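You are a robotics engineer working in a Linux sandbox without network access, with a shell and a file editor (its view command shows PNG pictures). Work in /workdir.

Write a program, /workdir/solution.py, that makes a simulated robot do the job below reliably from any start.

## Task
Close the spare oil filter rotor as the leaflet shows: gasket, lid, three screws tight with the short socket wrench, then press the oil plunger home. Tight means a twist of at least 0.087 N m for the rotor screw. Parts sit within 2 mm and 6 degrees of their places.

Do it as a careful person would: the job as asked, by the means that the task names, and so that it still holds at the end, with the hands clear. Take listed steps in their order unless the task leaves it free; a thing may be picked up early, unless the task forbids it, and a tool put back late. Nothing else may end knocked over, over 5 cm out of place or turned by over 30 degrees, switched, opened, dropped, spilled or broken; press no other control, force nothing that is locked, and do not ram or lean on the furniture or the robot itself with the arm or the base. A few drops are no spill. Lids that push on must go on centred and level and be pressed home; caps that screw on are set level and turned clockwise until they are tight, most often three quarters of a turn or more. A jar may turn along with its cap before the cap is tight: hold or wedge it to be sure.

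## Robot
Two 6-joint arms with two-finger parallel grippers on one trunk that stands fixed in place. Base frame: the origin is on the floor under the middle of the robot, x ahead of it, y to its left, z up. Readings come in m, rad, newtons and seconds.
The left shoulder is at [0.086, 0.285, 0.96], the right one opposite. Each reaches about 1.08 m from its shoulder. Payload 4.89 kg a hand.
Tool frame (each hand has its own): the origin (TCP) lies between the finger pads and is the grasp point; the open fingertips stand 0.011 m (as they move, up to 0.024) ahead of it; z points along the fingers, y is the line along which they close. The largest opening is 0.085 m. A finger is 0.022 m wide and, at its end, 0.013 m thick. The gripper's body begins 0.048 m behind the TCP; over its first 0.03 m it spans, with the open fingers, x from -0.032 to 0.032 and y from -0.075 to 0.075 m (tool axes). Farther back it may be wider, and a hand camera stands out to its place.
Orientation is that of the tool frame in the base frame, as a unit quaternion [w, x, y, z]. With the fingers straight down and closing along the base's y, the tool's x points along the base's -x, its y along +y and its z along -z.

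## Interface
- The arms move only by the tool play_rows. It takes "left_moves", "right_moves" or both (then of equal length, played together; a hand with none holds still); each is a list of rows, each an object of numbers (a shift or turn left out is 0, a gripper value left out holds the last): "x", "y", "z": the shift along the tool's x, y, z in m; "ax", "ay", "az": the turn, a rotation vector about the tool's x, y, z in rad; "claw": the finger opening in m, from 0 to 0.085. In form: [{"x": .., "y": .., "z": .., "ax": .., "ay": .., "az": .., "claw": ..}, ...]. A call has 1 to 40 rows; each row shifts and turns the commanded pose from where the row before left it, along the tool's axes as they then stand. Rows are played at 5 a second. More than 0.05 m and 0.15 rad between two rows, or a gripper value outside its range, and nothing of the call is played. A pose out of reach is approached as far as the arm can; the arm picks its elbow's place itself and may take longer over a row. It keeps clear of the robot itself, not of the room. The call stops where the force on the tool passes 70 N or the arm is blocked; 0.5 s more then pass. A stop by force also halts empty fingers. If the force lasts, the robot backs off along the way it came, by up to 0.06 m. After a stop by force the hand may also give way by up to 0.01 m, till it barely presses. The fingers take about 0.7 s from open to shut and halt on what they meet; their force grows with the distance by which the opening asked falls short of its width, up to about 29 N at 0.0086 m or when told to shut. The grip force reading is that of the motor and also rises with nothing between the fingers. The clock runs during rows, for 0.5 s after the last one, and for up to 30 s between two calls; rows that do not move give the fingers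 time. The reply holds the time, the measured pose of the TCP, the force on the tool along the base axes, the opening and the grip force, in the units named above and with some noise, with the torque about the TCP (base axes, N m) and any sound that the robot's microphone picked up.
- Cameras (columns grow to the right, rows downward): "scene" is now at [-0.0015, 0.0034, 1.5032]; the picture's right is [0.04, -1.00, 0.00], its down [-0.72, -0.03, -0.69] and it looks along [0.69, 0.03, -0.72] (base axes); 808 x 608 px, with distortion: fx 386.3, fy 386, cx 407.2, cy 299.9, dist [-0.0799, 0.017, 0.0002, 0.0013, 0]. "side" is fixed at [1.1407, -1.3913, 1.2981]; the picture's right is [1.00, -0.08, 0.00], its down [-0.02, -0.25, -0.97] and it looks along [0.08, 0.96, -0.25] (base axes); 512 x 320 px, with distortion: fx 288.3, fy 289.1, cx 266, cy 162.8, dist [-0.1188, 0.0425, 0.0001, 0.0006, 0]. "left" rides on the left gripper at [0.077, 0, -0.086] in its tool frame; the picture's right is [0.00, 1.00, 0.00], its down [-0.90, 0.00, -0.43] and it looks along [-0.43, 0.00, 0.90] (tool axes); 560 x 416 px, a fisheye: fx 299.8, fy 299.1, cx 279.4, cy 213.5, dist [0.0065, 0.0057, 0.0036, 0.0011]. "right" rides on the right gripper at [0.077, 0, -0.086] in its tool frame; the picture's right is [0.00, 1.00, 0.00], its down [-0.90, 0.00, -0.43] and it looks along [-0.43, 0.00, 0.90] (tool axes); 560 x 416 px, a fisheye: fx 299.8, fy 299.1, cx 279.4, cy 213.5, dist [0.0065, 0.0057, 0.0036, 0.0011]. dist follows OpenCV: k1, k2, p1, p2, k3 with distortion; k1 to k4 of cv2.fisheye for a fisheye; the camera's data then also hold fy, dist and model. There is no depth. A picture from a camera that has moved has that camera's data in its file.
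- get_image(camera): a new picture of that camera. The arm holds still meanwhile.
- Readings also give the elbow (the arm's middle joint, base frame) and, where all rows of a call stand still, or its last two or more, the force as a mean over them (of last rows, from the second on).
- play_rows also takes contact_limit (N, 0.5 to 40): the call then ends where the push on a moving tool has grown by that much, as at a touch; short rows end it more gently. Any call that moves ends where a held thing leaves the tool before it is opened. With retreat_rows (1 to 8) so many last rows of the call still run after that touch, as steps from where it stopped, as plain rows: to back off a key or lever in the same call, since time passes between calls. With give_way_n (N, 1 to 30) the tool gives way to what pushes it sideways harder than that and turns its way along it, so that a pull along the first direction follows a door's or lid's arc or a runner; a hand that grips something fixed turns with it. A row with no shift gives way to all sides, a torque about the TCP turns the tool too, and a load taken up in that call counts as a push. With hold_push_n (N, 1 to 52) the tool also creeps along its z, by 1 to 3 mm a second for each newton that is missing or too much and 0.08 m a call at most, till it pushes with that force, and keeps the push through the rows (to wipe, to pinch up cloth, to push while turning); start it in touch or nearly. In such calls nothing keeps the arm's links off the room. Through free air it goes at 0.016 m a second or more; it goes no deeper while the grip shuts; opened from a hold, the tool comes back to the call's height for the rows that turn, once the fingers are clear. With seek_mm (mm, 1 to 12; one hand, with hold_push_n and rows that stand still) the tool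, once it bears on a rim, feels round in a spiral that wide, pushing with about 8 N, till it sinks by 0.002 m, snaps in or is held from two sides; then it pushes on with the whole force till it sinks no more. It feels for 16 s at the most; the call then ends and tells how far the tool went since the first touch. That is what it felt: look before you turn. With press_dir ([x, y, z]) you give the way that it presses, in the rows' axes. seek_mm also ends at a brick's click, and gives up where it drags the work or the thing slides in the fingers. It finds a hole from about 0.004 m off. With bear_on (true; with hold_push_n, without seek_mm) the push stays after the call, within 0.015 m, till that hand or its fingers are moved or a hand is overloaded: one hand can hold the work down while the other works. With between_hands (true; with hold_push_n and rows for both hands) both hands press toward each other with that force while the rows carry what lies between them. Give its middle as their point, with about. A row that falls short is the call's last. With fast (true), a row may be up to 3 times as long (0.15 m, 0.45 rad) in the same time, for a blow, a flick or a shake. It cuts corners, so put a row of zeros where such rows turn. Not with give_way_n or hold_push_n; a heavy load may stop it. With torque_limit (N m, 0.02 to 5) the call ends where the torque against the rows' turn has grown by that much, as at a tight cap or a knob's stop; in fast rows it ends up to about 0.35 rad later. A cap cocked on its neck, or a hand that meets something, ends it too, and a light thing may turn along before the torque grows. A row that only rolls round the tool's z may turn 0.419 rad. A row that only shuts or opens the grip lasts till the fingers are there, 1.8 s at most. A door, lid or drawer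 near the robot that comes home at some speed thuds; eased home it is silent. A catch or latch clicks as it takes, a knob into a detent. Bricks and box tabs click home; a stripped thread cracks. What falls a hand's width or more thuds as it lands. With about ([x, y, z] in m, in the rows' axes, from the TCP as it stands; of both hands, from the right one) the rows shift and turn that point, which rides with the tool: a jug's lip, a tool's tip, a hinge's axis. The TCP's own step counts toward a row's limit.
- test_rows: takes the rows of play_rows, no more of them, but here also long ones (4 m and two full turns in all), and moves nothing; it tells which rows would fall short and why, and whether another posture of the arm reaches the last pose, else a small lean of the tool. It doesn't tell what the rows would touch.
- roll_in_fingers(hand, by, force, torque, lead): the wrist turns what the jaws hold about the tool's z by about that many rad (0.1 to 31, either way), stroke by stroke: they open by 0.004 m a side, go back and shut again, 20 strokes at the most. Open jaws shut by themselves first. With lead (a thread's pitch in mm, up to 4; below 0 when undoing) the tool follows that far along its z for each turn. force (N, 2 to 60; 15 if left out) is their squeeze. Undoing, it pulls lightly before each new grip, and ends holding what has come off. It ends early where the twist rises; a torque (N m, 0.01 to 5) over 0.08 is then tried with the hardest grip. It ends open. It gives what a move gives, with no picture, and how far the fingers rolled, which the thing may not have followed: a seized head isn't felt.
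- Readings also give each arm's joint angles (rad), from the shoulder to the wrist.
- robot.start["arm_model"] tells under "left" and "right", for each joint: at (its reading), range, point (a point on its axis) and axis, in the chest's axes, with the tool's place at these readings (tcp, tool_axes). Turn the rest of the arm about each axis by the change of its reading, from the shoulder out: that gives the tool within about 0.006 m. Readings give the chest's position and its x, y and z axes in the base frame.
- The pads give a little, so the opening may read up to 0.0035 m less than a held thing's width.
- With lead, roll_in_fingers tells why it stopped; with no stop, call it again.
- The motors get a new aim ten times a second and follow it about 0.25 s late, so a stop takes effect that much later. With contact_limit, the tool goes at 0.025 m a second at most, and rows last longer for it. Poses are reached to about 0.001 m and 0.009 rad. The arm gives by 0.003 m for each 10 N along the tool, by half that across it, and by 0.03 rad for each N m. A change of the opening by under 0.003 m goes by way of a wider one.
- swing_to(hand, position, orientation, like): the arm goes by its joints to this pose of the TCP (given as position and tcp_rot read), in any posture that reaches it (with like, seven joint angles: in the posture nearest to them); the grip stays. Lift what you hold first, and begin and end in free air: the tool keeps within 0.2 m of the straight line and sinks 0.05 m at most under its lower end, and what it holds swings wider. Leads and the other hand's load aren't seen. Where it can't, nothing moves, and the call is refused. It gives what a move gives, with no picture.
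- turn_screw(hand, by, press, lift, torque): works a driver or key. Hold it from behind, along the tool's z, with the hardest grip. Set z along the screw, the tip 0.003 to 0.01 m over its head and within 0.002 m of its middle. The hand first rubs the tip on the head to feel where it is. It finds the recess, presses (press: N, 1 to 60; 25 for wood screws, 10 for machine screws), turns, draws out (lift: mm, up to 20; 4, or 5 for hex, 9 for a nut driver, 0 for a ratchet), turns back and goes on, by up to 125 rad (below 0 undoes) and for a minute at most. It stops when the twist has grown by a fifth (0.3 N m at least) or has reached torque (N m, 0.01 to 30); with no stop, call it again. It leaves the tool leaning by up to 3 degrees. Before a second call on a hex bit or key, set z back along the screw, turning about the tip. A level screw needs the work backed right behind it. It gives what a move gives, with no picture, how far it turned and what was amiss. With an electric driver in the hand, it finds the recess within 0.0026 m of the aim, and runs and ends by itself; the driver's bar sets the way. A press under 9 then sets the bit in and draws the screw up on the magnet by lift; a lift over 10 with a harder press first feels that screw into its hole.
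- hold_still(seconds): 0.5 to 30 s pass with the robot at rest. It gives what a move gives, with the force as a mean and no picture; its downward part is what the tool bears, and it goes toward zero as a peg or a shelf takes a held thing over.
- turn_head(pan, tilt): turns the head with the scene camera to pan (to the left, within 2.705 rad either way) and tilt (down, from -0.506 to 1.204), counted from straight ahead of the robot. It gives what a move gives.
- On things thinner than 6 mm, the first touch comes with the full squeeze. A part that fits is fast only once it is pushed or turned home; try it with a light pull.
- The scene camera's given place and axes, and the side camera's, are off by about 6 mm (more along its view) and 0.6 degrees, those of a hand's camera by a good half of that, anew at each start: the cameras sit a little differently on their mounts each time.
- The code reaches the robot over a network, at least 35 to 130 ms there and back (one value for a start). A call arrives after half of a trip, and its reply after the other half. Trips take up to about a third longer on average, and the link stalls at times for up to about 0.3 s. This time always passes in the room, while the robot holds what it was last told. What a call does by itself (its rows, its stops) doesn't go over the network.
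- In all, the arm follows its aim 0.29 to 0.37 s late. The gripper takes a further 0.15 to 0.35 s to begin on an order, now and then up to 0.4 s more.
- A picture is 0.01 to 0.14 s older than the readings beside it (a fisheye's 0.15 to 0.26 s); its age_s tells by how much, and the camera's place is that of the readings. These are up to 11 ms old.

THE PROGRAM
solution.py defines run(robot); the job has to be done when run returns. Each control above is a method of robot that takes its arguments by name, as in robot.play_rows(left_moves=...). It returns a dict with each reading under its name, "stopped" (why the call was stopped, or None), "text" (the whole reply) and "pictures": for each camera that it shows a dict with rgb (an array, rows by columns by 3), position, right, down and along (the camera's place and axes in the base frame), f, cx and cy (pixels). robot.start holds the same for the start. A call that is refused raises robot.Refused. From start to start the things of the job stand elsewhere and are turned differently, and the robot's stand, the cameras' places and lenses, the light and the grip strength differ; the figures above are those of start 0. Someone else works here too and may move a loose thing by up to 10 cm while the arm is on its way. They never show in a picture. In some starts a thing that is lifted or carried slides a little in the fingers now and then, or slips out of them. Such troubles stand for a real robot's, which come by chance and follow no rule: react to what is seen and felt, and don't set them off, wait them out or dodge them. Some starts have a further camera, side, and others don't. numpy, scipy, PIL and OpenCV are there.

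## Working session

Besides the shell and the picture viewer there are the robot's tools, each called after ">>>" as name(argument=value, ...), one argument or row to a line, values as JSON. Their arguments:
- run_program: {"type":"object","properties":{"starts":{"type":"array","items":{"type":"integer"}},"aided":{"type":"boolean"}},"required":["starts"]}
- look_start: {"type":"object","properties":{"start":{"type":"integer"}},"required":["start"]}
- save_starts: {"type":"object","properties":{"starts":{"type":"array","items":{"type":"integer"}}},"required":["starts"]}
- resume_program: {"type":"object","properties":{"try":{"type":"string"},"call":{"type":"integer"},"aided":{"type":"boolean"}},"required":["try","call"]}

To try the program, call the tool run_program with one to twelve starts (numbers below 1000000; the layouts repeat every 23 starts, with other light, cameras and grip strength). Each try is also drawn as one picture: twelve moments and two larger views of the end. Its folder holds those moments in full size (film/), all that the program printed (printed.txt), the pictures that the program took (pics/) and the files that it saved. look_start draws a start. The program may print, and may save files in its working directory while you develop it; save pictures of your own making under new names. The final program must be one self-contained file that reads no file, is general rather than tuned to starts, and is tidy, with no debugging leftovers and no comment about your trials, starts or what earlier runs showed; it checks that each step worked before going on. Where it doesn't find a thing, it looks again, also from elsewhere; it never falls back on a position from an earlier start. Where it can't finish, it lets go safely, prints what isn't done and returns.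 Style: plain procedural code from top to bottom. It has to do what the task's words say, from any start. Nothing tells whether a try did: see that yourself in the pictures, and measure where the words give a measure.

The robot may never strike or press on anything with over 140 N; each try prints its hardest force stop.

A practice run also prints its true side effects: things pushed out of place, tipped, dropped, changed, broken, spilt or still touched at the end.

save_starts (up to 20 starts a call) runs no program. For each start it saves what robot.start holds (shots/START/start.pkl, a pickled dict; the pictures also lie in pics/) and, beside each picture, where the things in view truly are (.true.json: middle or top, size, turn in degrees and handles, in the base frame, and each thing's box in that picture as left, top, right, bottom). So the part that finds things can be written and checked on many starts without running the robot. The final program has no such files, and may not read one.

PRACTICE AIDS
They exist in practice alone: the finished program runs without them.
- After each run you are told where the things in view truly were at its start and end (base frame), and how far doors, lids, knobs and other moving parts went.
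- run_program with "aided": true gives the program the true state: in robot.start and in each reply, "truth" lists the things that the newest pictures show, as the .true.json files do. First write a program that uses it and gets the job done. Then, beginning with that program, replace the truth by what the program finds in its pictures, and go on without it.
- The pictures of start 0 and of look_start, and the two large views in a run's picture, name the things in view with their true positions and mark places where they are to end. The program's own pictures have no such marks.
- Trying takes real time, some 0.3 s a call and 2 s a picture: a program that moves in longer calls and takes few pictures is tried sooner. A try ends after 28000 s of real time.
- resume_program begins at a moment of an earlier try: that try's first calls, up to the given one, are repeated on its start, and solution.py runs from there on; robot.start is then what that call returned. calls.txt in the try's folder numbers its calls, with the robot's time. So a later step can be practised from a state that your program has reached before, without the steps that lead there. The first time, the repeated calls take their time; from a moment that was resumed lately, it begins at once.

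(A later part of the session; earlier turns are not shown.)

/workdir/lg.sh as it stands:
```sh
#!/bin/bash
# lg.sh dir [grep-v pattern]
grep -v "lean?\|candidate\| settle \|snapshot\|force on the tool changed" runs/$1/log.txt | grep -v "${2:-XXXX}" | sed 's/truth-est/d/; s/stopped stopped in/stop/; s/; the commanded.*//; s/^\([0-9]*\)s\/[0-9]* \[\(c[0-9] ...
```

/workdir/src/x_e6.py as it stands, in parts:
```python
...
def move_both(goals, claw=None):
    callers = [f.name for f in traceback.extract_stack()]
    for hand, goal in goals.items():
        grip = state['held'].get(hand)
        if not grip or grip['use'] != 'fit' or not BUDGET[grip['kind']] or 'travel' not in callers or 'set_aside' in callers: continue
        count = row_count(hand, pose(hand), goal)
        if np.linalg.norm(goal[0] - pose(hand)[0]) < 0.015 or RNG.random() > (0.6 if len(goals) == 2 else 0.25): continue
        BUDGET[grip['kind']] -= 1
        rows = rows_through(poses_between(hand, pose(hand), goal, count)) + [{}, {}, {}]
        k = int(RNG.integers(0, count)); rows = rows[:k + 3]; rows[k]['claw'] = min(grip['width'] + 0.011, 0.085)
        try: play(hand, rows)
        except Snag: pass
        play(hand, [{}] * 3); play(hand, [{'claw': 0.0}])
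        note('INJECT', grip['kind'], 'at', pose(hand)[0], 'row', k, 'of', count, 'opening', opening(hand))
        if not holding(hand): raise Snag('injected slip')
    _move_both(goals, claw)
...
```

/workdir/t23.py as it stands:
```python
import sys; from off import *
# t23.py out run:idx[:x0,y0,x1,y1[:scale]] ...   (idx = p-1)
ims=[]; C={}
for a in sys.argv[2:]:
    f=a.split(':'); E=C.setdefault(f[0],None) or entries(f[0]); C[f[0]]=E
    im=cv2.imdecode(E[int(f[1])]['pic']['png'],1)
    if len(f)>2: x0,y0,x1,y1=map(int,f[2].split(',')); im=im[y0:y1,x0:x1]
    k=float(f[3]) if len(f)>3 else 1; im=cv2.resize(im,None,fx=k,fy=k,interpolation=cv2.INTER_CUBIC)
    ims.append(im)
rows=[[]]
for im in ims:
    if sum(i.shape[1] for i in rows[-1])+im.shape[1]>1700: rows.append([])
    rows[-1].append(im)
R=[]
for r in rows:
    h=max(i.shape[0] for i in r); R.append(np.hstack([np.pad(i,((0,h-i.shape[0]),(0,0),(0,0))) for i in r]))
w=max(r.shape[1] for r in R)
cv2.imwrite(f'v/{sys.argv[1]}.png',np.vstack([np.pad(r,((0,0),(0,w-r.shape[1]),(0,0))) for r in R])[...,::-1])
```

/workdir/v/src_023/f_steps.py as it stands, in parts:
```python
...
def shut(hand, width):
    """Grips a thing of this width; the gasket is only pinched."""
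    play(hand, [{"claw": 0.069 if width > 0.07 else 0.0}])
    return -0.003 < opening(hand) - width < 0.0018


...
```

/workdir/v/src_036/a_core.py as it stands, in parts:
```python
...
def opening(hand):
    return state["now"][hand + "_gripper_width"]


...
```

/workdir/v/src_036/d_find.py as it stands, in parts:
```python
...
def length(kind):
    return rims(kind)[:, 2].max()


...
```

```bash
cd /workdir; cat > st.sh <<'EOF'
#!/bin/bash
# st.sh run [from] [n]: injected drops and where things landed
echo "== $1"; ./lg.sh $1 | sed -n "/${2:-INJECT}/,\$p" | grep "INJECT\|SNAG\|set aside [a-z]* \[\|blocked\|QUIT\|CRASH\|check [a-z]* found\|truth\| done [fpt]\|handed\|shut.* [0-3]\.[0-9] " | grep -v "injected slip" | cut -d' ' -f2- | sed 's/check //; s/ opening.*//; s/ yaw [-0-9.]* [-0-9.]*//; s/\(\.[0-9]\)[0-9],/\1,/g' | cut -c1-${W:-100} | awk '{k=$2 $3 substr($0,length($0)-22); if (k!=last) print; last=k}' | head -${3:-30}
EOF
chmod +x st.sh; for s in 92 97 95 98 94; do ./st.sh 036_start$s INJECT 12; done
```

```text
== 036_start92
c96p29 INJECT lid at [0.7349,0.0687,0.8517] row 2 of 5
c120p35 lid found d [-0.1,0.8,2.82] tilt 15 [0.776,0.141,0.756]
c131p36 INJECT lid at [0.6521,0.3725,0.9873] row 9 of 15
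c146p39 gasket found d [0.2,0.6,0.25] tilt 0 [0.735,0.0,0.793]
c200p60 truth [(array([0.519, 0.095, 0.012]), 0, -38.0)]
c200p60 QUIT lost lid
== 036_start97
c83p25 INJECT lid at [0.7359,0.0688,0.8507] row 4 of 6
c98p28 lid found d [2.0,1.3,11.21] tilt 3 [0.751,0.098,0.805]
c121p33 INJECT lid at [0.7493,0.1023,0.9358] row 2 of 3
c136p36 gasket found d [0.3,0.6,1.25] tilt 1 [0.734,0.067,0.794]
c168p45 lid found d [0.0,0.2,0.25] tilt 180 [0.737,0.238,0.752]
c185p47 SNAG fit_lid stopped in row 4 (left hand): the held thing left the tool
c241p67 truth [(array([0.436, 0.329, 0.012]), 180, 67.0)]
c241p67 QUIT lost lid
== 036_start95
c60p22 INJECT gasket at [0.7112,0.0354,0.8407] row 4 of 12
c75p25 gasket found d [-1.1,0.6,-0.75] tilt 15 [0.688,0.056,0.752]
c95p29 gasket found d [-0.6,-0.2,-1.75] tilt 4 [0.689,0.056,0.751]
c107p30 INJECT gasket at [0.7399,-0.0281,0.8406] row 5 of 7
c154p47 truth [(array([0.728, 0.021, 0.773]), 61, 14.0)]
c154p47 QUIT lost gasket
== 036_start98
c86p25 INJECT lid at [0.7372,0.0189,0.8523] row 7 of 8
c101p28 lid found d [-0.6,-0.4,-1.75] tilt 0 [0.735,0.0,0.8]
c114p29 INJECT lid at [0.6766,0.2,0.9648] row 2 of 10
c161p46 truth [(array([0.693, 0.172, 0.753]), 4, 30.0)]
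c161p46 QUIT lost gasket
== 036_start94
c61p22 INJECT gasket at [0.7004,0.1617,0.8401] row 2 of 12
c76p25 gasket found d [-1.6,-0.1,0.35] tilt 12 [0.694,0.188,0.748]
c94p29 gasket found d [-1.8,0.5,0.05] tilt 12 [0.694,0.189,0.748]
c114p33 gasket found d [-1.7,0.7,0.35] tilt 12 [0.695,0.189,0.748]
c182p57 gasket found d [-1.1,-0.1,0.35] tilt 12 [0.695,0.188,0.748]
c319p105 gasket found d [-1.5,-0.0,-0.85] tilt 12 [0.694,0.189,0.748]
c380p126 gasket found d [-1.6,0.5,0.05] tilt 12 [0.694,0.1,0.748]
c508p171 SNAG fit_gasket the gasket could not be picked up
c581p195 gasket found d [-1.7,0.1,0.35] tilt 12 [0.694,0.1,0.748]
c850p288 gasket found d [-1.8,0.2,-0.85] tilt 12 [0.694,0.191,0.748]
c919p312 gasket found d [-1.5,0.4,-0.55] tilt 12 [0.694,0.192,0.748]
c1047p357 SNAG fit_gasket the gasket could not be picked up
```

```bash
cd /workdir; for s in 91 93 99 41 42; do ./st.sh 036_start$s "done fit_screws" 9; done; grep -h "laid lid" runs/03[256]*/log.txt | sed 's/.*laid lid //' | tr '\n' ';'
```

```text
== 036_start91
c669p180 done fit_screws
c680p181 INJECT handle True
c689p183 SNAG tighten_screws the wrench has slid too far in the fingers
c698p183 set aside wrench [0.8106,0.0005,0.7468]
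c716p189 wrench found d [-0.9,-0.1,0.2] tilt 91 [0.823,0.026,0.747]
c734p193 wrench found d [-1.4,-0.0,0.2] tilt 91 [0.823,0.027,0.747]
c754p197 wrench found d [-0.7,-0.4,0.2] tilt 91 [0.824,0.027,0.747]
c774p201 wrench found d [-0.8,-0.3,0.2] tilt 91 [0.824,0.028,0.747]
c833p222 wrench found d [-0.8,-0.3,0.2] tilt 91 [0.824,0.029,0.747]
== 036_start93
c519p106 done fit_screws
c529p107 INJECT handle True
c538p109 SNAG tighten_screws the wrench has slid too far in the fingers
c547p109 set aside wrench [0.755,0.008,0.7468]
c565p115 wrench found d [-1.0,1.2,0.2] tilt 91 [0.748,0.002,0.747]
c565p115 SNAG tighten_screws the wrench is out of reach
c579p118 wrench found d [-1.2,1.1,0.2] tilt 91 [0.748,0.002,0.747]
c579p118 SNAG tighten_screws the wrench is out of reach
c634p138 wrench found d [-1.0,1.1,0.2] tilt 91 [0.748,0.002,0.747]
== 036_start99
c557p121 done fit_screws
c575p124 done tighten_screws
c578p124 INJECT wrench at [0.7938,-0.1988,0.9341] row 6 of 11
c593p127 wrench found d [1.0,-0.2,0.2] tilt 91 [0.801,-0.213,0.747]
c629p135 wrench found d [1.1,-0.0,0.2] tilt 91 [0.801,-0.214,0.747]
c668p143 wrench found d [1.1,-0.3,0.2] tilt 91 [0.801,-0.215,0.747]
c808p189 wrench found d [1.4,-0.2,0.2] tilt 91 [0.801,-0.216,0.747]
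c867p210 SNAG put_wrench_back the wrench could not be picked up
c932p231 wrench found d [1.7,-0.2,0.2] tilt 91 [0.801,-0.217,0.747]
== 036_start41
c990p238 done fit_screws
c999p239 INJECT handle True
c1008p241 SNAG tighten_screws the wrench has slid too far in the fingers
c1017p241 set aside wrench [0.755,-0.042,0.7468]
c1035p247 wrench found d [-0.6,-0.7,0.2] tilt 91 [0.749,-0.048,0.747]
c1035p247 SNAG tighten_screws the wrench is out of reach
c1049p250 wrench found d [-0.5,-0.9,0.2] tilt 91 [0.749,-0.048,0.747]
c1049p250 SNAG tighten_screws the wrench is out of reach
c1063p253 wrench found d [-0.5,-0.8,0.2] tilt 91 [0.749,-0.048,0.747]
== 036_start42
c260p62 done fit_screws
c272p63 INJECT handle True
c281p65 SNAG tighten_screws the wrench has slid too far in the fingers
c290p65 set aside wrench [0.6914,-0.0145,0.7468]
c308p71 wrench found d [0.8,0.6,2.2] tilt 89 [0.696,0.005,0.749]
c308p71 SNAG tighten_screws the wrench is out of reach
c322p74 wrench found d [0.9,0.6,2.2] tilt 89 [0.696,0.005,0.749]
c322p74 SNAG tighten_screws the wrench is out of reach
c336p77 wrench found d [0.9,0.6,2.2] tilt 89 [0.696,0.005,0.749]
[-0.01,0.6] 0.15 0.61;[0.23,1.02] 0.04 0.62;[0.5,0.61] 0.43 0.48;[0.08,-0.19] 0.55 0.62;[-0.11,-1.07] -0.31 0.61;[0.41,-0.41] -0.01 0.59;[0.05,-0.8] -0.64 0.5;[0.06,0.02] 0.15 0.5;[0.55,-1.33] -0.17 0.55;[0.59,0.06] -0.03 0.52;[1.37,-0.81] 0.03 0.6;[-0.1,0.86] -0.37 0.59;[-1.01,-0.28] -0.18 0.59;[1.44,0.32] -0.48 0.62;[-0.68,-0.11] -0.08 0.6;[0.42,0.03] 0.26 0.57;[0.14,0.68] -0.56 0.53;[1.02,-0.79] 0.19 0.56;[0.98,0.13] 0.25 0.58;[-0.96,-0.34] 0.16 0.58;[1.08,0.32] -0.62 0.58;[-0.59,0.11] -0.31 0.56;[0.35,0.19] -0.67 0.6;[0.41,-0.74] 0.45 0.62;
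```

```bash
cd /workdir; for s in 90 96; do ./st.sh 036_start$s "done fit_lid" 24; done
```

```text
== 036_start90
c198p43 done fit_lid
c214p44 INJECT screw at [0.7598,0.0185,0.8654] row 3 of 4
c251p54 screw found d [1.7,-0.4,0.15] tilt 180 [0.794,-0.061,0.748]
c287p58 handed over 0.0083
c315p62 SNAG fit_screws stopped in row 4 (right hand): the held thing left the tool
c339p68 screw found d [0.9,0.0,-0.92] tilt 71 [0.8,-0.257,0.744]
c355p69 set aside screw [0.6401,0.0828,0.7424]
c364p72 screw found d [1.5,-1.0,-0.53] tilt 95 [0.642,0.086,0.745]
c394p75 handed over 0.0092
c397p75 INJECT screw at [0.6359,0.144,0.9727] row 8 of 21
c444p92 screw found d [1.4,-1.2,-0.92] tilt 71 [0.806,-0.081,0.744]
c461p93 set aside screw [0.6348,0.0881,0.7424]
c470p96 screw found d [2.1,-0.2,-0.92] tilt 71 [0.642,0.088,0.744]
c502p99 handed over 0.0084
c579p125 screw found d [-67.2,107.4,54.47] tilt 0 [0.763,0.0,0.8]
c638p147 blocked screw [0.0,0.2,13.28]
c689p167 screw found d [-67.3,107.8,54.47] tilt 0 [0.763,0.0,0.8]
c694p168 blocked screw [0.6,-1.3,13.08]
c745p188 screw found d [-67.3,107.6,54.47] tilt 0 [0.763,0.0,0.8]
c750p189 blocked screw [-0.5,-0.2,13.18]
c801p209 screw found d [37.8,500.8,55.08] tilt 0 [0.721,-0.004,0.8]
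c801p209 SNAG fit_screws the screw is out of reach
c874p235 screw found d [37.5,501.2,55.08] tilt 0 [0.721,-0.004,0.8]
c874p235 SNAG fit_screws the screw is out of reach
== 036_start96
c107p30 done fit_lid
c150p33 INJECT screw at [0.7183,0.095,0.8636] row 1 of 4
c179p37 INJECT screw at [0.7582,0.0497,0.8618] row 3 of 10
c253p63 screw found d [-0.4,0.0,0.08] tilt 102 [0.694,0.073,0.753]
c253p63 SNAG fit_screws the screw is out of reach
c276p69 screw found d [-0.0,-0.0,-0.53] tilt 102 [0.694,0.073,0.753]
c276p69 SNAG fit_screws the screw is out of reach
c299p75 screw found d [-0.3,0.0,-0.53] tilt 102 [0.694,0.073,0.753]
c299p75 SNAG fit_screws the screw is out of reach
c363p98 screw found d [-0.4,-0.0,0.08] tilt 102 [0.694,0.073,0.753]
c363p98 SNAG fit_screws the screw is out of reach
c436p124 screw found d [-8.8,25.8,52.15] tilt 0 [0.763,0.0,0.8]
c436p124 SNAG fit_screws the screw is out of reach
c500p147 screw found d [-0.6,0.1,8.15] tilt 180 [0.771,0.044,0.756]
c500p147 SNAG fit_screws the screw is out of reach
c574p173 screw found d [-0.0,0.3,-0.53] tilt 102 [0.694,0.073,0.753]
c574p173 SNAG fit_screws the screw is out of reach
c638p196 screw found d [-8.7,26.2,52.15] tilt 0 [0.763,0.0,0.8]
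c638p196 SNAG fit_screws the screw is out of reach
```

```bash
cd /workdir; for r in runs/028* runs/030* runs/032* runs/035* runs/036*; do awk -v r=$(basename $r | sed 's/_start/:/') '/ shut /{t=$1+0; k=$5; c=$2; sub(/\[c/,"",c)} /INJECT/{inj=$1+0} /SNAG.*(left the tool|has left the fingers)/{cc=$2; sub(/\[c/,"",cc); row=$0; sub(/.*in row /,"",row); sub(/ .*/,"",row); printf "%s %s +%ds +%dcalls row%s", r, k, $1-t, cc-c, row; w=1} /check .* found/{if(w){print " -> tilt", $9, $NF; w=0}} END{if(w)print ""}' $r/log.txt; done
```

```text
028:46 screw +14s +6calls row2 -> tilt tilt [0.747,-0.076,0.751]
028:49 lid +2s +1calls row5 -> tilt tilt [0.803,0.103,0.752]
028:49 lid +2s +1calls row5 -> tilt tilt [0.804,0.103,0.752]
028:56 gasket +5s +2calls row15 -> tilt tilt [0.709,0.202,0.751]
028:59 screw +12s +6calls row2
028:62 screw +50s +34calls row236s/392 -> tilt tilt [0.813,0.12,0.8]
028:64 screw +21s +12calls row2
028:68 lid +4s +2calls row7 -> tilt tilt [0.78,0.012,0.752]
028:68 screw +5s +2calls row11 -> tilt tilt [0.858,-0.118,0.744]
030:47 screw +20s +3calls row5 -> tilt tilt [0.68,0.075,0.745]
030:56 screw +4s +2calls row8 -> tilt tilt [0.708,-0.066,0.744]
030:58 screw +20s +11calls row2 -> tilt tilt [0.813,0.07,0.8]
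030:61 screw +15s +8calls row1
030:68 lid +4s +2calls row7 -> tilt tilt [0.773,0.07,0.752]
030:68 lid +4s +2calls row8 -> tilt tilt [0.735,-0.08,0.793]
032:58 screw +4s +2calls row1 -> tilt tilt [0.85,-0.018,0.748]
035:79 lid +3s +2calls row1 -> tilt tilt [0.718,0.401,0.752]
035:79 lid +3s +2calls row1 -> tilt tilt [0.735,0.12,0.793]
035:84 gasket +4s +2calls row11 -> tilt tilt [0.707,0.007,0.751]
036:41 screw +4s +3calls row1 -> tilt tilt [0.898,0.061,0.744]
036:41 screw +15s +7calls row2 -> tilt tilt [0.692,0.022,0.748]
036:41 screw +1s +1calls row1 -> tilt tilt [0.782,-0.17,0.745]
036:41 screw +2s +1calls row5 -> tilt tilt [0.697,0.01,0.745]
036:41 screw +2s +1calls row5 -> tilt tilt [0.767,-0.134,0.745]
036:90 screw +3s +1calls row4 -> tilt tilt [0.8,-0.257,0.744]
036:93 screw +4s +2calls row7 -> tilt tilt [0.681,0.015,0.745]
036:97 lid +10s +6calls row4
036:99 gasket +2s +1calls row3 -> tilt tilt [0.674,0.079,0.753]
036:99 lid +2s +1calls row5 -> tilt tilt [0.735,-0.08,0.793]
036:99 lid +10s +6calls row13 -> tilt tilt [0.752,0.128,0.752]
036:99 lid +2s +2calls row3 -> tilt tilt [0.735,-0.08,0.793]
```

```bash
cd /workdir; ./lg.sh 036_start91 | sed -n '/c716p189/,/c754/p' | cut -c1-125 | head -8; ./lg.sh 036_start99 | sed -n '/c593p127/,/c668/p' | cut -c1-125 | head -8; ./lg.sh 036_start94 | sed -n '/c76p25/,/c182/p' | grep -v "check\|search" | cut -c1-125 | head -12; python3 t23.py out 036_start91:189 036_start99:127 036_start93:113 036_start41:245 036_start42:69 036_start94:25
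```

```text
1283 c716p189 search wrench [0.8797,-0.0032,0.7468] [-0.88,0.47,0.0] 0.4764 False
1283 c716p189 check wrench found d [-0.95,-0.14,0.2] tilt 91 yaw -99.0 -117.8 [0.823,0.026,0.747]
1283 c716p189 plan wrench left pass on room 6.4 tool [-0.88,0.47,0.0] [0.0,-0.0,-1.0]
1289 c719p190 still_there wrench [0.5,0.27] 0.69
1289 c719p190 check wrench before d [-1.28,-0.13,0.2] tilt 91 yaw -99.0 -117.8 [0.823,0.026,0.747]
1296 c723p190 shut wrench 13.1 [0.46,0.61,-0.1]
1313 c734p193 search wrench [0.8806,-0.0016,0.7468] [-0.89,0.46,0.0] 0.4803 False
1313 c734p193 check wrench found d [-1.49,-0.09,0.2] tilt 91 yaw -98.0 -117.1 [0.823,0.027,0.747]
1003 c593p127 search wrench [0.7402,-0.1928,0.7468] [0.95,-0.32,0.0] 0.5468 False
1003 c593p127 check wrench found d [1.06,-0.25,0.2] tilt 91 yaw -127.0 71.6 [0.801,-0.213,0.747]
1003 c593p127 plan wrench right pass on room 2.2 tool [-0.95,0.32,0.0] [0.0,0.0,-1.0]
1009 c596p128 still_there wrench [1.12,-0.26] 0.39
1009 c596p128 check wrench before d [0.78,-0.17,0.2] tilt 91 yaw -127.0 71.6 [0.801,-0.213,0.747]
1016 c600p128 shut wrench 13.5 [0.09,-0.2,-0.2]
1033 c611p131 search wrench [0.74,-0.1939,0.7468] [0.95,-0.31,0.0] 0.5471 False
1033 c611p131 check wrench found d [1.04,0.27,0.2] tilt 91 yaw -127.0 72.1 [0.801,-0.213,0.747]
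125 c76p25 plan gasket left fit room 3.3 tool [-0.57,0.81,0.15] [0.04,0.2,-0.98]
134 c79p26 still_there gasket [-0.11,-0.43] 0.56
141 c83p26 shut gasket 69.3 [-0.88,-0.18,-1.25]
159 c94p29 plan gasket left fit room -1.0 tool [-0.66,-0.73,-0.17] [0.02,0.21,-0.98]
169 c97p30 still_there gasket [0.27,0.41] 0.54
178 c103p30 shut gasket 69.6 [-0.51,0.12,-1.95]
194 c114p33 plan gasket left fit room 2.7 tool [-0.56,0.81,0.17] [-0.0,0.21,-0.98]
201 c117p34 still_there gasket [-0.02,-0.57] 0.56
208 c121p34 shut gasket 70.2 [0.39,0.71,-0.98]
```

View /workdir/v/out.png

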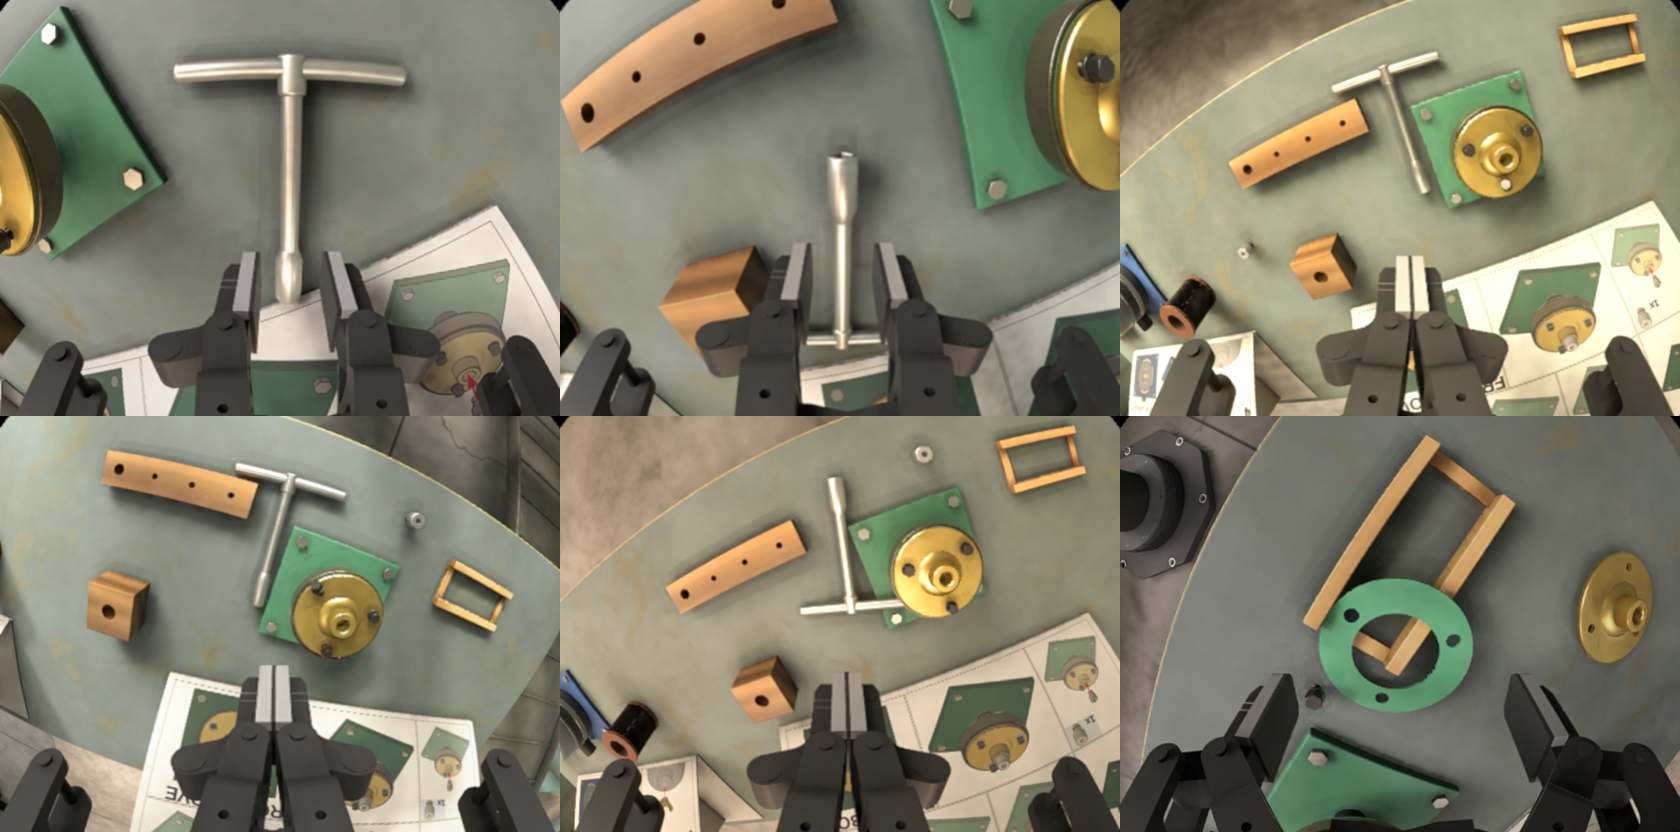

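```bash
cd /workdir; ls; wc -l src/*.py; cat build.sh; cat src/a_core.py
```

```text
__pycache__
build.sh
cal0.npy
cam.py
dset.py
ev.sh
kin.py
lg.sh
lib0.py
mkres.py
off.py
pics
runs
sc.sh
sh.py
shots
solution.py
src
st.sh
start0
t1.py
t10.py
t11.py
t12.py
t13.py
t14.py
t15.py
t15p.py
t16.py
t17.py
t18.py
t19.py
t2.py
t20.py
t21.py
t22.py
t23.py
t24.py
t25.py
t26.py
t27.py
t28.py
t29.py
t3.py
t30.py
t31.py
t32.py
t33.py
t34.py
t35.py
t35b.py
t4.py
t5.py
t6.py
t7.py
t8.py
t9.py
t_cal.py
t_list.py
t_mos.py
t_prof.py
t_q.py
t_show.py
t_tri.py
v
   237 src/a_core.py
    93 src/b_cam.py
   178 src/c_match.py
   423 src/d_find.py
   209 src/e_plan.py
   438 src/f_steps.py
   118 src/g_wrench.py
    66 src/h_run.py
    42 src/x_collect.py
    22 src/x_common.py
    64 src/x_debug.py
    45 src/x_drop.py
    18 src/x_e1.py
    30 src/x_e2.py
    46 src/x_e3.py
     3 src/x_e4.py
    50 src/x_e6.py
    23 src/x_hand.py
    21 src/x_q.py
    36 src/x_res.py
     2 src/x_state.py
  2164 total
#!/bin/bash
# build.sh dev|final [extra files]
cd /workdir; F="src/a_core.py src/b_cam.py src/c_match.py src/d_find.py src/e_plan.py src/f_steps.py src/g_wrench.py src/h_run.py"
if [ "$1" = final ]; then cat $F | grep -v '#D$' > solution.py; else shift; cat $F src/x_debug.py "$@" > solution.py; fi
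python3 -m py_compile solution.py && wc -l solution.py
"""Closes the spare oil filter rotor: gasket, lid, three screws, plunger.

All lengths are in m and all places in the base frame unless a name says otherwise.
"""
import itertools

import cv2
import numpy as np
from scipy import fft, ndimage, signal
from scipy.optimize import least_squares
from scipy.spatial.transform import Rotation

HANDS = ("left", "right")
SIDE = {"left": 1.0, "right": -1.0}
OTHER = {"left": "right", "right": "left"}
UP = np.array([0.0, 0.0, 1.0])
DOWN = np.diag([-1.0, 1.0, -1.0])  # the tool's axes with the fingers straight down
CLEAR = 0.935  # the height of the TCP at which a hand and its load pass over all on the bench

state = {}  # the link to the robot, its newest readings and what has been found


class Snag(Exception):
    """A step did not work."""


# ---------------------------------------------------------------- geometry

def turn(vector):
    return Rotation.from_rotvec(vector).as_matrix()


def unit(vector):
    return vector / np.linalg.norm(vector, axis=-1, keepdims=True)


def heading(angle):
    return np.stack([np.cos(angle), np.sin(angle), np.zeros_like(angle)], -1)


def bearing(vector):
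    return np.arctan2(vector[..., 1], vector[..., 0])


def wrap(angle, period=2 * np.pi):
    return (angle + period / 2) % period - period / 2


def gap(a, b):
    """Distance as seen from above."""
    return np.linalg.norm((np.asarray(a) - b)[..., :2], axis=-1)


def at_height(point, z):
    return np.array([point[0], point[1], z])


def swing(a, b):
    """Rotation vector of the shortest turn from direction a to direction b."""
    axis = np.cross(a, b)
    sine = np.linalg.norm(axis)
    return axis * np.arctan2(sine, a @ b) / max(sine, 1e-12)


def rotation_vector(matrix):
    return Rotation.from_matrix(matrix).as_rotvec()


def attitude(yaw, pitch=0.0, roll=0.0):
    """Tool axes: turned by yaw, the fingers pitched away from the camera's side."""
    return turn(UP * yaw) @ turn([roll, -pitch, 0.0]) @ DOWN


def tilted(hand, yaw, angle=np.pi / 4):
    """Tool axes with the fingers swung from straight down toward the other hand."""
    return turn([-SIDE[hand] * angle, 0.0, 0.0]) @ attitude(yaw)


# ---------------------------------------------------------------- arms

def order(control, **arguments):
    reply = getattr(state["robot"], control)(**arguments)
    state["now"].update(reply)
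    return reply


def pose(hand):
    w, x, y, z = state["now"][hand + "_tcp_rot"]
    return np.array(state["now"][hand + "_position"]), Rotation.from_quat([x, y, z, w]).as_matrix()


def opening(hand):
    return state["now"][hand + "_gripper_width"]


def nearest_hand(place):
    return min(HANDS, key=lambda hand: gap(place, state["arms"][hand]["point"][0]))


def arm_heading(hand, position):
    """The direction in which the arm points when its tool is at this place."""
    outward = position - state["arms"][hand]["point"][0]
    return bearing(outward) + SIDE[hand] * np.arcsin(0.134 / np.hypot(*outward[:2]))


def reachable(hand, position, axes):
    """Whether the arm takes this pose with some bend left in its elbow and wrist."""
    model = state["arms"][hand]
    home, limits = np.array(model["at"]), np.array(model["range"])
    pivots, spindles = np.array(model["point"]), np.array(model["axis"])
    goal = position - state["now"]["chest position"]
    angles = home.copy()
    angles[6] = SIDE[hand] * (split(hand, position, axes)[0] - arm_heading(hand, position))
    for _ in range(25):
        steps = turn(spindles * (angles - home)[:, None])
        frame, shift, lines = np.eye(3), np.zeros(3), []
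        for step, pivot, spindle in zip(steps, pivots, spindles):
            lines.append((frame @ spindle, frame @ pivot + shift))
            shift, frame = shift + frame @ (pivot - step @ pivot), frame @ step
        tcp = frame @ model["tcp"] + shift
        miss = np.r_[goal - tcp, rotation_vector(axes @ model["tool_axes"] @ frame.T)]
        if np.abs(miss).max() < 3e-4:
            inside = np.allclose(angles, np.clip(angles, *limits.T))
            return inside and angles[3] > 0.22 and abs(angles[6]) < 2.75
        direction, through = np.array(lines).transpose(1, 0, 2)
        jacobian = np.c_[np.cross(direction, tcp - through), direction].T
        change = np.linalg.lstsq(jacobian, miss, rcond=1e-4)[0]
        angles += change * min(1.0, 0.5 / np.abs(change).max())
    return False


def drawn_in(hand, position, axes):
    """The pose, shifted toward the arm's base if it is just out of reach."""
    inward = unit(at_height(state["arms"][hand]["point"][0] - position, 0.0))
    for distance in np.arange(0.0, 0.15, 0.005):
        if reachable(hand, position + distance * inward, axes):
            return position + distance * inward, axes
    return position, axes


def split(hand, position, axes):
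    """Tool axes as a yaw, within half a turn of the arm's own heading, and a lean."""
    lean, pan = swing(-UP, axes[:, 2]), arm_heading(hand, position)
    return pan + wrap(bearing(-turn(-lean) @ axes[:, 0]) - pan), lean


def poses_between(hand, start, goal, count):
    (yaw0, lean0), (yaw1, lean1) = split(hand, *start), split(hand, *goal)
    return [(start[0] + s * (goal[0] - start[0]),
             turn(lean0 + s * (lean1 - lean0)) @ attitude(yaw0 + s * (yaw1 - yaw0)))
            for s in np.linspace(0, 1, count + 1)]


def row_count(hand, start, goal):
    (yaw0, lean0), (yaw1, lean1) = split(hand, *start), split(hand, *goal)
    angle = abs(yaw1 - yaw0) + np.linalg.norm(lean1 - lean0)
    return int(max(np.linalg.norm(goal[0] - start[0]) / 0.045, angle / 0.14)) + 1


def rows_through(poses):
    rows = []
    for (p0, r0), (p1, r1) in zip(poses, poses[1:]):
        values = np.r_[r0.T @ (p1 - p0), rotation_vector(r0.T @ r1)]
        rows.append(dict(zip(("x", "y", "z", "ax", "ay", "az"), map(float, values))))
    return rows


def play(hand, rows, **limits):
    """Plays rows; returns whether a limit that was asked for ended them."""
    stopped = order("play_rows", **{hand + "_moves": rows}, **limits)["stopped"]
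    if stopped and (not limits or "left the tool" in stopped):
        raise Snag(stopped)
    return bool(stopped)


def move_both(goals, claw=None):
    count = max(row_count(hand, pose(hand), goal) for hand, goal in goals.items())
    moves = {}
    for hand, goal in goals.items():
        moves[hand + "_moves"] = rows_through(poses_between(hand, pose(hand), goal, count)) + [{}]
        if claw is not None and hand not in state["held"]:
            moves[hand + "_moves"][0]["claw"] = claw
    for first in range(0, count + 1, 40):
        reply = order("play_rows", **{key: rows[first:first + 40] for key, rows in moves.items()})
        if reply["stopped"]:
            raise Snag(reply["stopped"])


def move(hand, position, axes, claw=None):
    move_both({hand: (position, axes)}, claw)


def settle(hand, position, axes, lever=np.zeros(3), tolerance=0.0005):
    """Moves to a pose and corrects it till the tool's point at the lever is in its place."""
    move(hand, position, axes)
    for trim in range(4):
        here, frame = pose(hand)
        miss = position + axes @ lever - here - frame @ lever
        if np.all(np.abs(miss @ axes) < np.add(tolerance, 0.0001 * trim)):
            break
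        play(hand, rows_through([(here, frame), (here + 0.7 * miss, frame)]))
    note("settle", trim, miss * 1e3, rotation_vector(axes @ frame.T) * 1e3, quiet=True)  #D


def feel(hand, way, step, force):
    """Moves by this vector in short steps; returns whether a touch ended the move."""
    here, frame = pose(hand)
    count = int(np.clip(np.linalg.norm(way) / step, 1, 38))
    path = [(here + share * way, frame) for share in np.linspace(0, 1, count + 1)]
    return play(hand, rows_through(path) + [{}], contact_limit=force)


def withdraw(hand, height=CLEAR):
    """Backs the hand out along its fingers, up to this height."""
    move(hand, *raised(hand, *pose(hand), height))


def back_off(hand, distance=0.035):
    position, axes = pose(hand)
    move(hand, position - distance * axes[:, 2], axes)


def raised(hand, position, axes, height):
    return drawn_in(hand, position - axes[:, 2] * max(height - position[2], 0.0) / max(-axes[2, 2], 0.5), axes)


def parked(hand):
    return np.array([0.62, 0.42 * SIDE[hand], 1.0]), DOWN


def travel(hand, position, axes, claw=None, height=CLEAR):
    """Goes up, across at this height and down along the fingers, with the other hand out of the way."""
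    for each, level in ((OTHER[hand], CLEAR), (hand, height)):
        if pose(each)[0][2] < raised(each, *pose(each), level)[0][2] - 0.005:
            withdraw(each, level)
    move_both({hand: raised(hand, position, axes, height), OTHER[hand]: parked(OTHER[hand])}, claw)
    move(hand, position, axes)
```

```bash
cd /workdir; cat src/e_plan.py
```

```text
# ---------------------------------------------------------------- planning a grip

# A seat is a pose that a part may be given. A hold is the tool's place and axes in the axes of a part.
# A grip is a hold with the fingers' opening before and after they shut, what speaks against it, and
# its use: to "fit" the part as it is held, to "pass on" to the other hand, or to "set aside".

# Grips on the head of an upright part: the two openings, the fingertips' height over the part's foot,
# how far a ledge under the fingertips reaches, and the pitches and shifts on the pad that may be used.
HEAD_GRIPS = {
    "gasket": (0.085, 0.074, -0.0034, 0.0, (0.0,), (0.0,)),
    "lid": (0.036, 0.0204, 0.0128, 0.011, (0.0, 0.25, -0.25), (0.0,)),
    "screw": (0.02, 0.008, 0.0107, 0.0035, (0.0, 0.25, -0.25, 0.5, -0.5), (0.0, 0.005, -0.005)),
    "plunger": (0.026, 0.0146, 0.014, 0.005, (0.0, 0.25, -0.25, 0.5, -0.5), (0.0, 0.004, -0.004)),
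    "wrench": (0.03, 0.0088, 0.057, 0.0, (0.0,), (0.0,)),
}
# Grips on the stem of a fallen part: the two openings, the place of the pads' edge along its axis,
# and how far the ledge next to that edge reaches.
STEM_GRIPS = {
    "lid": (0.054, 0.0394, 0.004, 0.0),
    "screw": (0.016, 0.005, 0.0073, 0.0046),
    "plunger": (0.02, 0.009, 0.0088, 0.0058),
    "wrench": (0.026, 0.008, 0.05, 0.0),
}


def tool_at(origin, axes, grip):
    return origin + axes @ grip["hold"][0], axes @ grip["hold"][1]


def hold_of(origin, axes, position, frame):
    return (position - origin) @ axes, axes.T @ frame


def lever_of(grip):
    """The part's origin in tool axes."""
    return -grip["hold"][0] @ grip["hold"][1]


def standoff(grip):
    """How far back from a hold the fingertips are well clear of the part."""
    position, frame = grip["hold"]
    return 0.043 - ((rims(grip["kind"]) - position) @ frame[:, 2]).min()


def lowest_tip(position, axes, width):
    """Height of the fingertips' lowest corner."""
    return position[2] + fingertips(width) * axes[2, 2] - np.abs(axes[2, :2]) @ [0.011, width / 2 + 0.013]


def head_grip(kind, yaw, pitch=0.0, shift=0.0):
    wide, width, height, ledge, _, _ = HEAD_GRIPS[kind]
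    frame = attitude(yaw, pitch)
    position = UP * (height + ledge * abs(np.tan(pitch))) - frame @ [shift, 0.0, fingertips(width)]
    holes_hidden = abs(wrap(yaw, THIRDS[1])) if kind == "lid" else 0.0
    return dict(kind=kind, use="fit", hold=(position, frame), wide=wide, width=width, rest=np.eye(3),
                cost=0.012 * abs(pitch) + 0.4 * abs(shift) + 0.004 * holes_hidden)


def head_grips(part):
    """Grips on an upright part, with the fingertips no lower than the bench."""
    kind = part["kind"]
    yaws = np.arange(0, 2 * np.pi, np.pi if kind == "wrench" else np.pi / 12)
    for yaw, pitch, shift in itertools.product(yaws, *HEAD_GRIPS[kind][4:]):
        grip = head_grip(kind, yaw, pitch, shift)
        lift = max(TABLE - lowest_tip(*tool_at(part["origin"], part["axes"], grip), grip["width"]), 0.0)
        yield dict(grip, hold=(grip["hold"][0] + lift * UP, grip["hold"][1]), cost=grip["cost"] + 2 * lift)


def stem_grips(part):
    """Grips on a lying or upturned part that leave its head free for the other hand."""
    kind, origin, axes = part["kind"], part["origin"], part["axes"]
    wide, width, edge, ledge = STEM_GRIPS[kind]
    rise = axes[2, 2]
    if rise < -0.7:
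        holds = [((edge - fingertips(width)) * UP, turn(UP * yaw)) for yaw in np.arange(12) * np.pi / 6]
    else:
        way = unit(at_height(axes[:, 2], 0.0))
        corner = origin + edge * axes[:, 2] - ledge * abs(rise) * way
        corner[2] = max(corner[2] - 0.004, surface(part)[:, 2].min() + 0.001)
        position = corner - 0.011 * way + fingertips(width) * UP
        holds = [hold_of(origin, axes, position, attitude(bearing(side * way)))
                 for side in ((1, -1) if rise < 0.2 else (1,))]
    for hold in holds:
        yield dict(kind=kind, use="pass on", hold=hold, wide=wide, width=width, rest=axes, cost=0.0)


def pinches(part):
    """Grips on a small part from any side, only good for carrying it to where there is more room."""
    kind, origin, axes = part["kind"], part["origin"], part["axes"]
    points, head = surface(part), origin + 0.7 * length(kind) * axes[:, 2]
    pitches = (0.0, 0.2, -0.2, 0.45, -0.45, 0.6, -0.75)
    for yaw, pitch, shift in itertools.product(np.arange(24) * np.pi / 12, pitches, (0.0, 0.007, -0.007)):
        frame = attitude(yaw, pitch)
        across = (points - head) @ frame[:, 1]
        position = head + frame @ [shift, (across.min() + across.max()) / 2, 0.0]
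        position += frame[:, 2] * (points[:, 2].min() + 0.001 - lowest_tip(position, frame, 0.0)) / frame[2, 2]
        depth = (position - head) @ frame[:, 2] + fingertips(0.0)
        askew = abs(np.sin(2 * np.arccos(np.clip(axes[:, 2] @ frame[:, 1], -1, 1))))
        if depth > 0.0:
            yield dict(kind=kind, use="set aside", hold=hold_of(origin, axes, position, frame),
                       wide=np.ptp(across) + 0.008, width=0.006, rest=axes,
                       cost=0.011 + 0.003 * (askew + pitch ** 2) + 0.3 * abs(shift) + 2 * max(0.003 - depth, 0.0))


def grips_for(part):
    if "stray" not in part:
        yield from stem_grips(part) if fallen(part) else head_grips(part)
    if part["kind"] in SMALL:
        yield from pinches(part)


def obstacles(place, without):
    """Points on all that stands near this place, save one part."""
    heights, distance = state["heights"], gap(BENCH, place)
    tops = BENCH + UP * heights[..., None]
    wide = (BENCH + UP * ndimage.maximum_filter(heights, 3)[..., None])[::3, ::3]
    points = [tops[(distance < 0.06) & (heights > TABLE)],
              wide[(np.abs(distance[::3, ::3] - 0.14) < 0.08) & (wide[..., 2] > TABLE)]]
    beside = ndimage.minimum_filter(heights, 3)
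    for z in np.arange(TABLE + 0.006, 0.84, 0.006):
        points.append(BENCH[(distance < 0.06) & (heights > z) & (beside < z)] + UP * z)
    points += [surface(part) for part in state["parts"] if part is not without
               and gap(part["origin"], place) < 0.22]
    return np.vstack(points + [place - UP])


def clearance(points, position, axes, grip):
    """How near the hand comes to any of the points on its way along the fingers to this pose."""
    local = np.float32((points - position) @ axes)
    local[:, 1] = np.abs(local[:, 1])
    boxes = np.float32(np.vstack([hand_boxes(grip["wide"]), hand_boxes(grip["width"])[:1]]))
    boxes[:, 0, 2] = -1.0
    outside = np.maximum(boxes[:, None, 0] - local, local - boxes[:, None, 1])
    return float((np.linalg.norm(np.maximum(outside, 0), axis=-1) + np.minimum(outside.max(-1), 0)).min())


def passes(position, axes, grip):
    """Whether a hand and its load have room at this pose."""
    points = obstacles(position, None)
    load = position + (rims(grip["kind"]) - grip["hold"][0]) @ grip["hold"][1] @ axes.T
    below = gap(points, load.mean(0)) < gap(load, load.mean(0)).max() + 0.02
    return clearance(points, position, axes, grip) > 0.014 and (points[below, 2] < load[:, 2].min() - 0.016).all()


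def carrying_height(hand, goal):
    """The lowest safe height for the held part's way, so that it would not fall far."""
    for height in np.arange(0.84, CLEAR, 0.012):
        way = poses_between(hand, raised(hand, *pose(hand), height), raised(hand, *goal, height), 12)
        if all(passes(position, axes, state["held"][hand]) for position, axes in way):
            return height
    return CLEAR


def wrist_turn(hand, position, axes):
    return abs(split(hand, position, axes)[0] - arm_heading(hand, position))


def best_seat(hand, part, grip, seats):
    """A seat that this hand reaches with room to spare; the groups of seats are tried in order."""
    for group in seats:
        points, options = obstacles(group[0][0], part), []
        for seat in group:
            tool = tool_at(*seat, grip)
            room = clearance(points, *tool, grip)
            if room > 0.0:
                options.append((min(room, 0.012) - 0.0005 * wrist_turn(hand, *tool), seat, tool))
        for _, seat, (position, axes) in sorted(options, key=lambda option: -option[0]):
            if reachable(hand, position + 0.02 * UP, axes):
                return seat
    return None


def serves(hand, part, grip, seats):
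    """Whether a part that is taken with this grip can go on to one of the seats."""
    if not seats or grip["use"] == "set aside":
        return True
    if grip["use"] == "pass on":
        hand, grip = OTHER[hand], head_grip(part["kind"], 0.0)
    return best_seat(hand, part, grip, seats) is not None


def plan_grip(part, seats):
    """The hand and the grip that leave the most room and let the part reach a seat, with their merit."""
    points, options = obstacles(middle(part), part), []
    for grip in grips_for(part):
        position, axes = tool_at(part["origin"], part["axes"], grip)
        room = clearance(points, position, axes, grip)
        failures = sum(abs(axes[:, 1] @ closing) > 0.92 for closing in misses_at(part))
        for hand in HANDS:
            stretch = gap(position, state["arms"][hand]["point"][0])
            if room > -0.002 and axes[2, 2] < -0.7 and stretch < 1.1:
                awkward = 0.0004 * wrist_turn(hand, position, axes) + 0.003 * stretch
                options.append((min(room, 0.012) - grip["cost"] - 0.006 * failures - awkward, hand, grip))
    for merit, hand, grip in sorted(options, key=lambda option: -option[0]):
        if reachable(hand, *tool_at(part["origin"], part["axes"], grip)) and serves(hand, part, grip, seats):
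            note("plan", part["kind"], hand, grip["use"], "room", round(1e3 * clearance(points, *tool_at(part["origin"], part["axes"], grip), grip), 1), "tool", *tool_at(part["origin"], part["axes"], grip)[1].T[[0, 2]].round(2), quiet=True)  #D
            return merit, hand, grip
    return -np.inf, None, None


def seats_at(origin, axes, count):
    """The same seat, turned about the upright in this many ways."""
    return [(origin, turn(UP * 2 * np.pi * k / count) @ axes) for k in range(count)]


def seats_on_rotor(place, z, count):
    return seats_at(at_height(place, z), state["rotor"][1], count)
```

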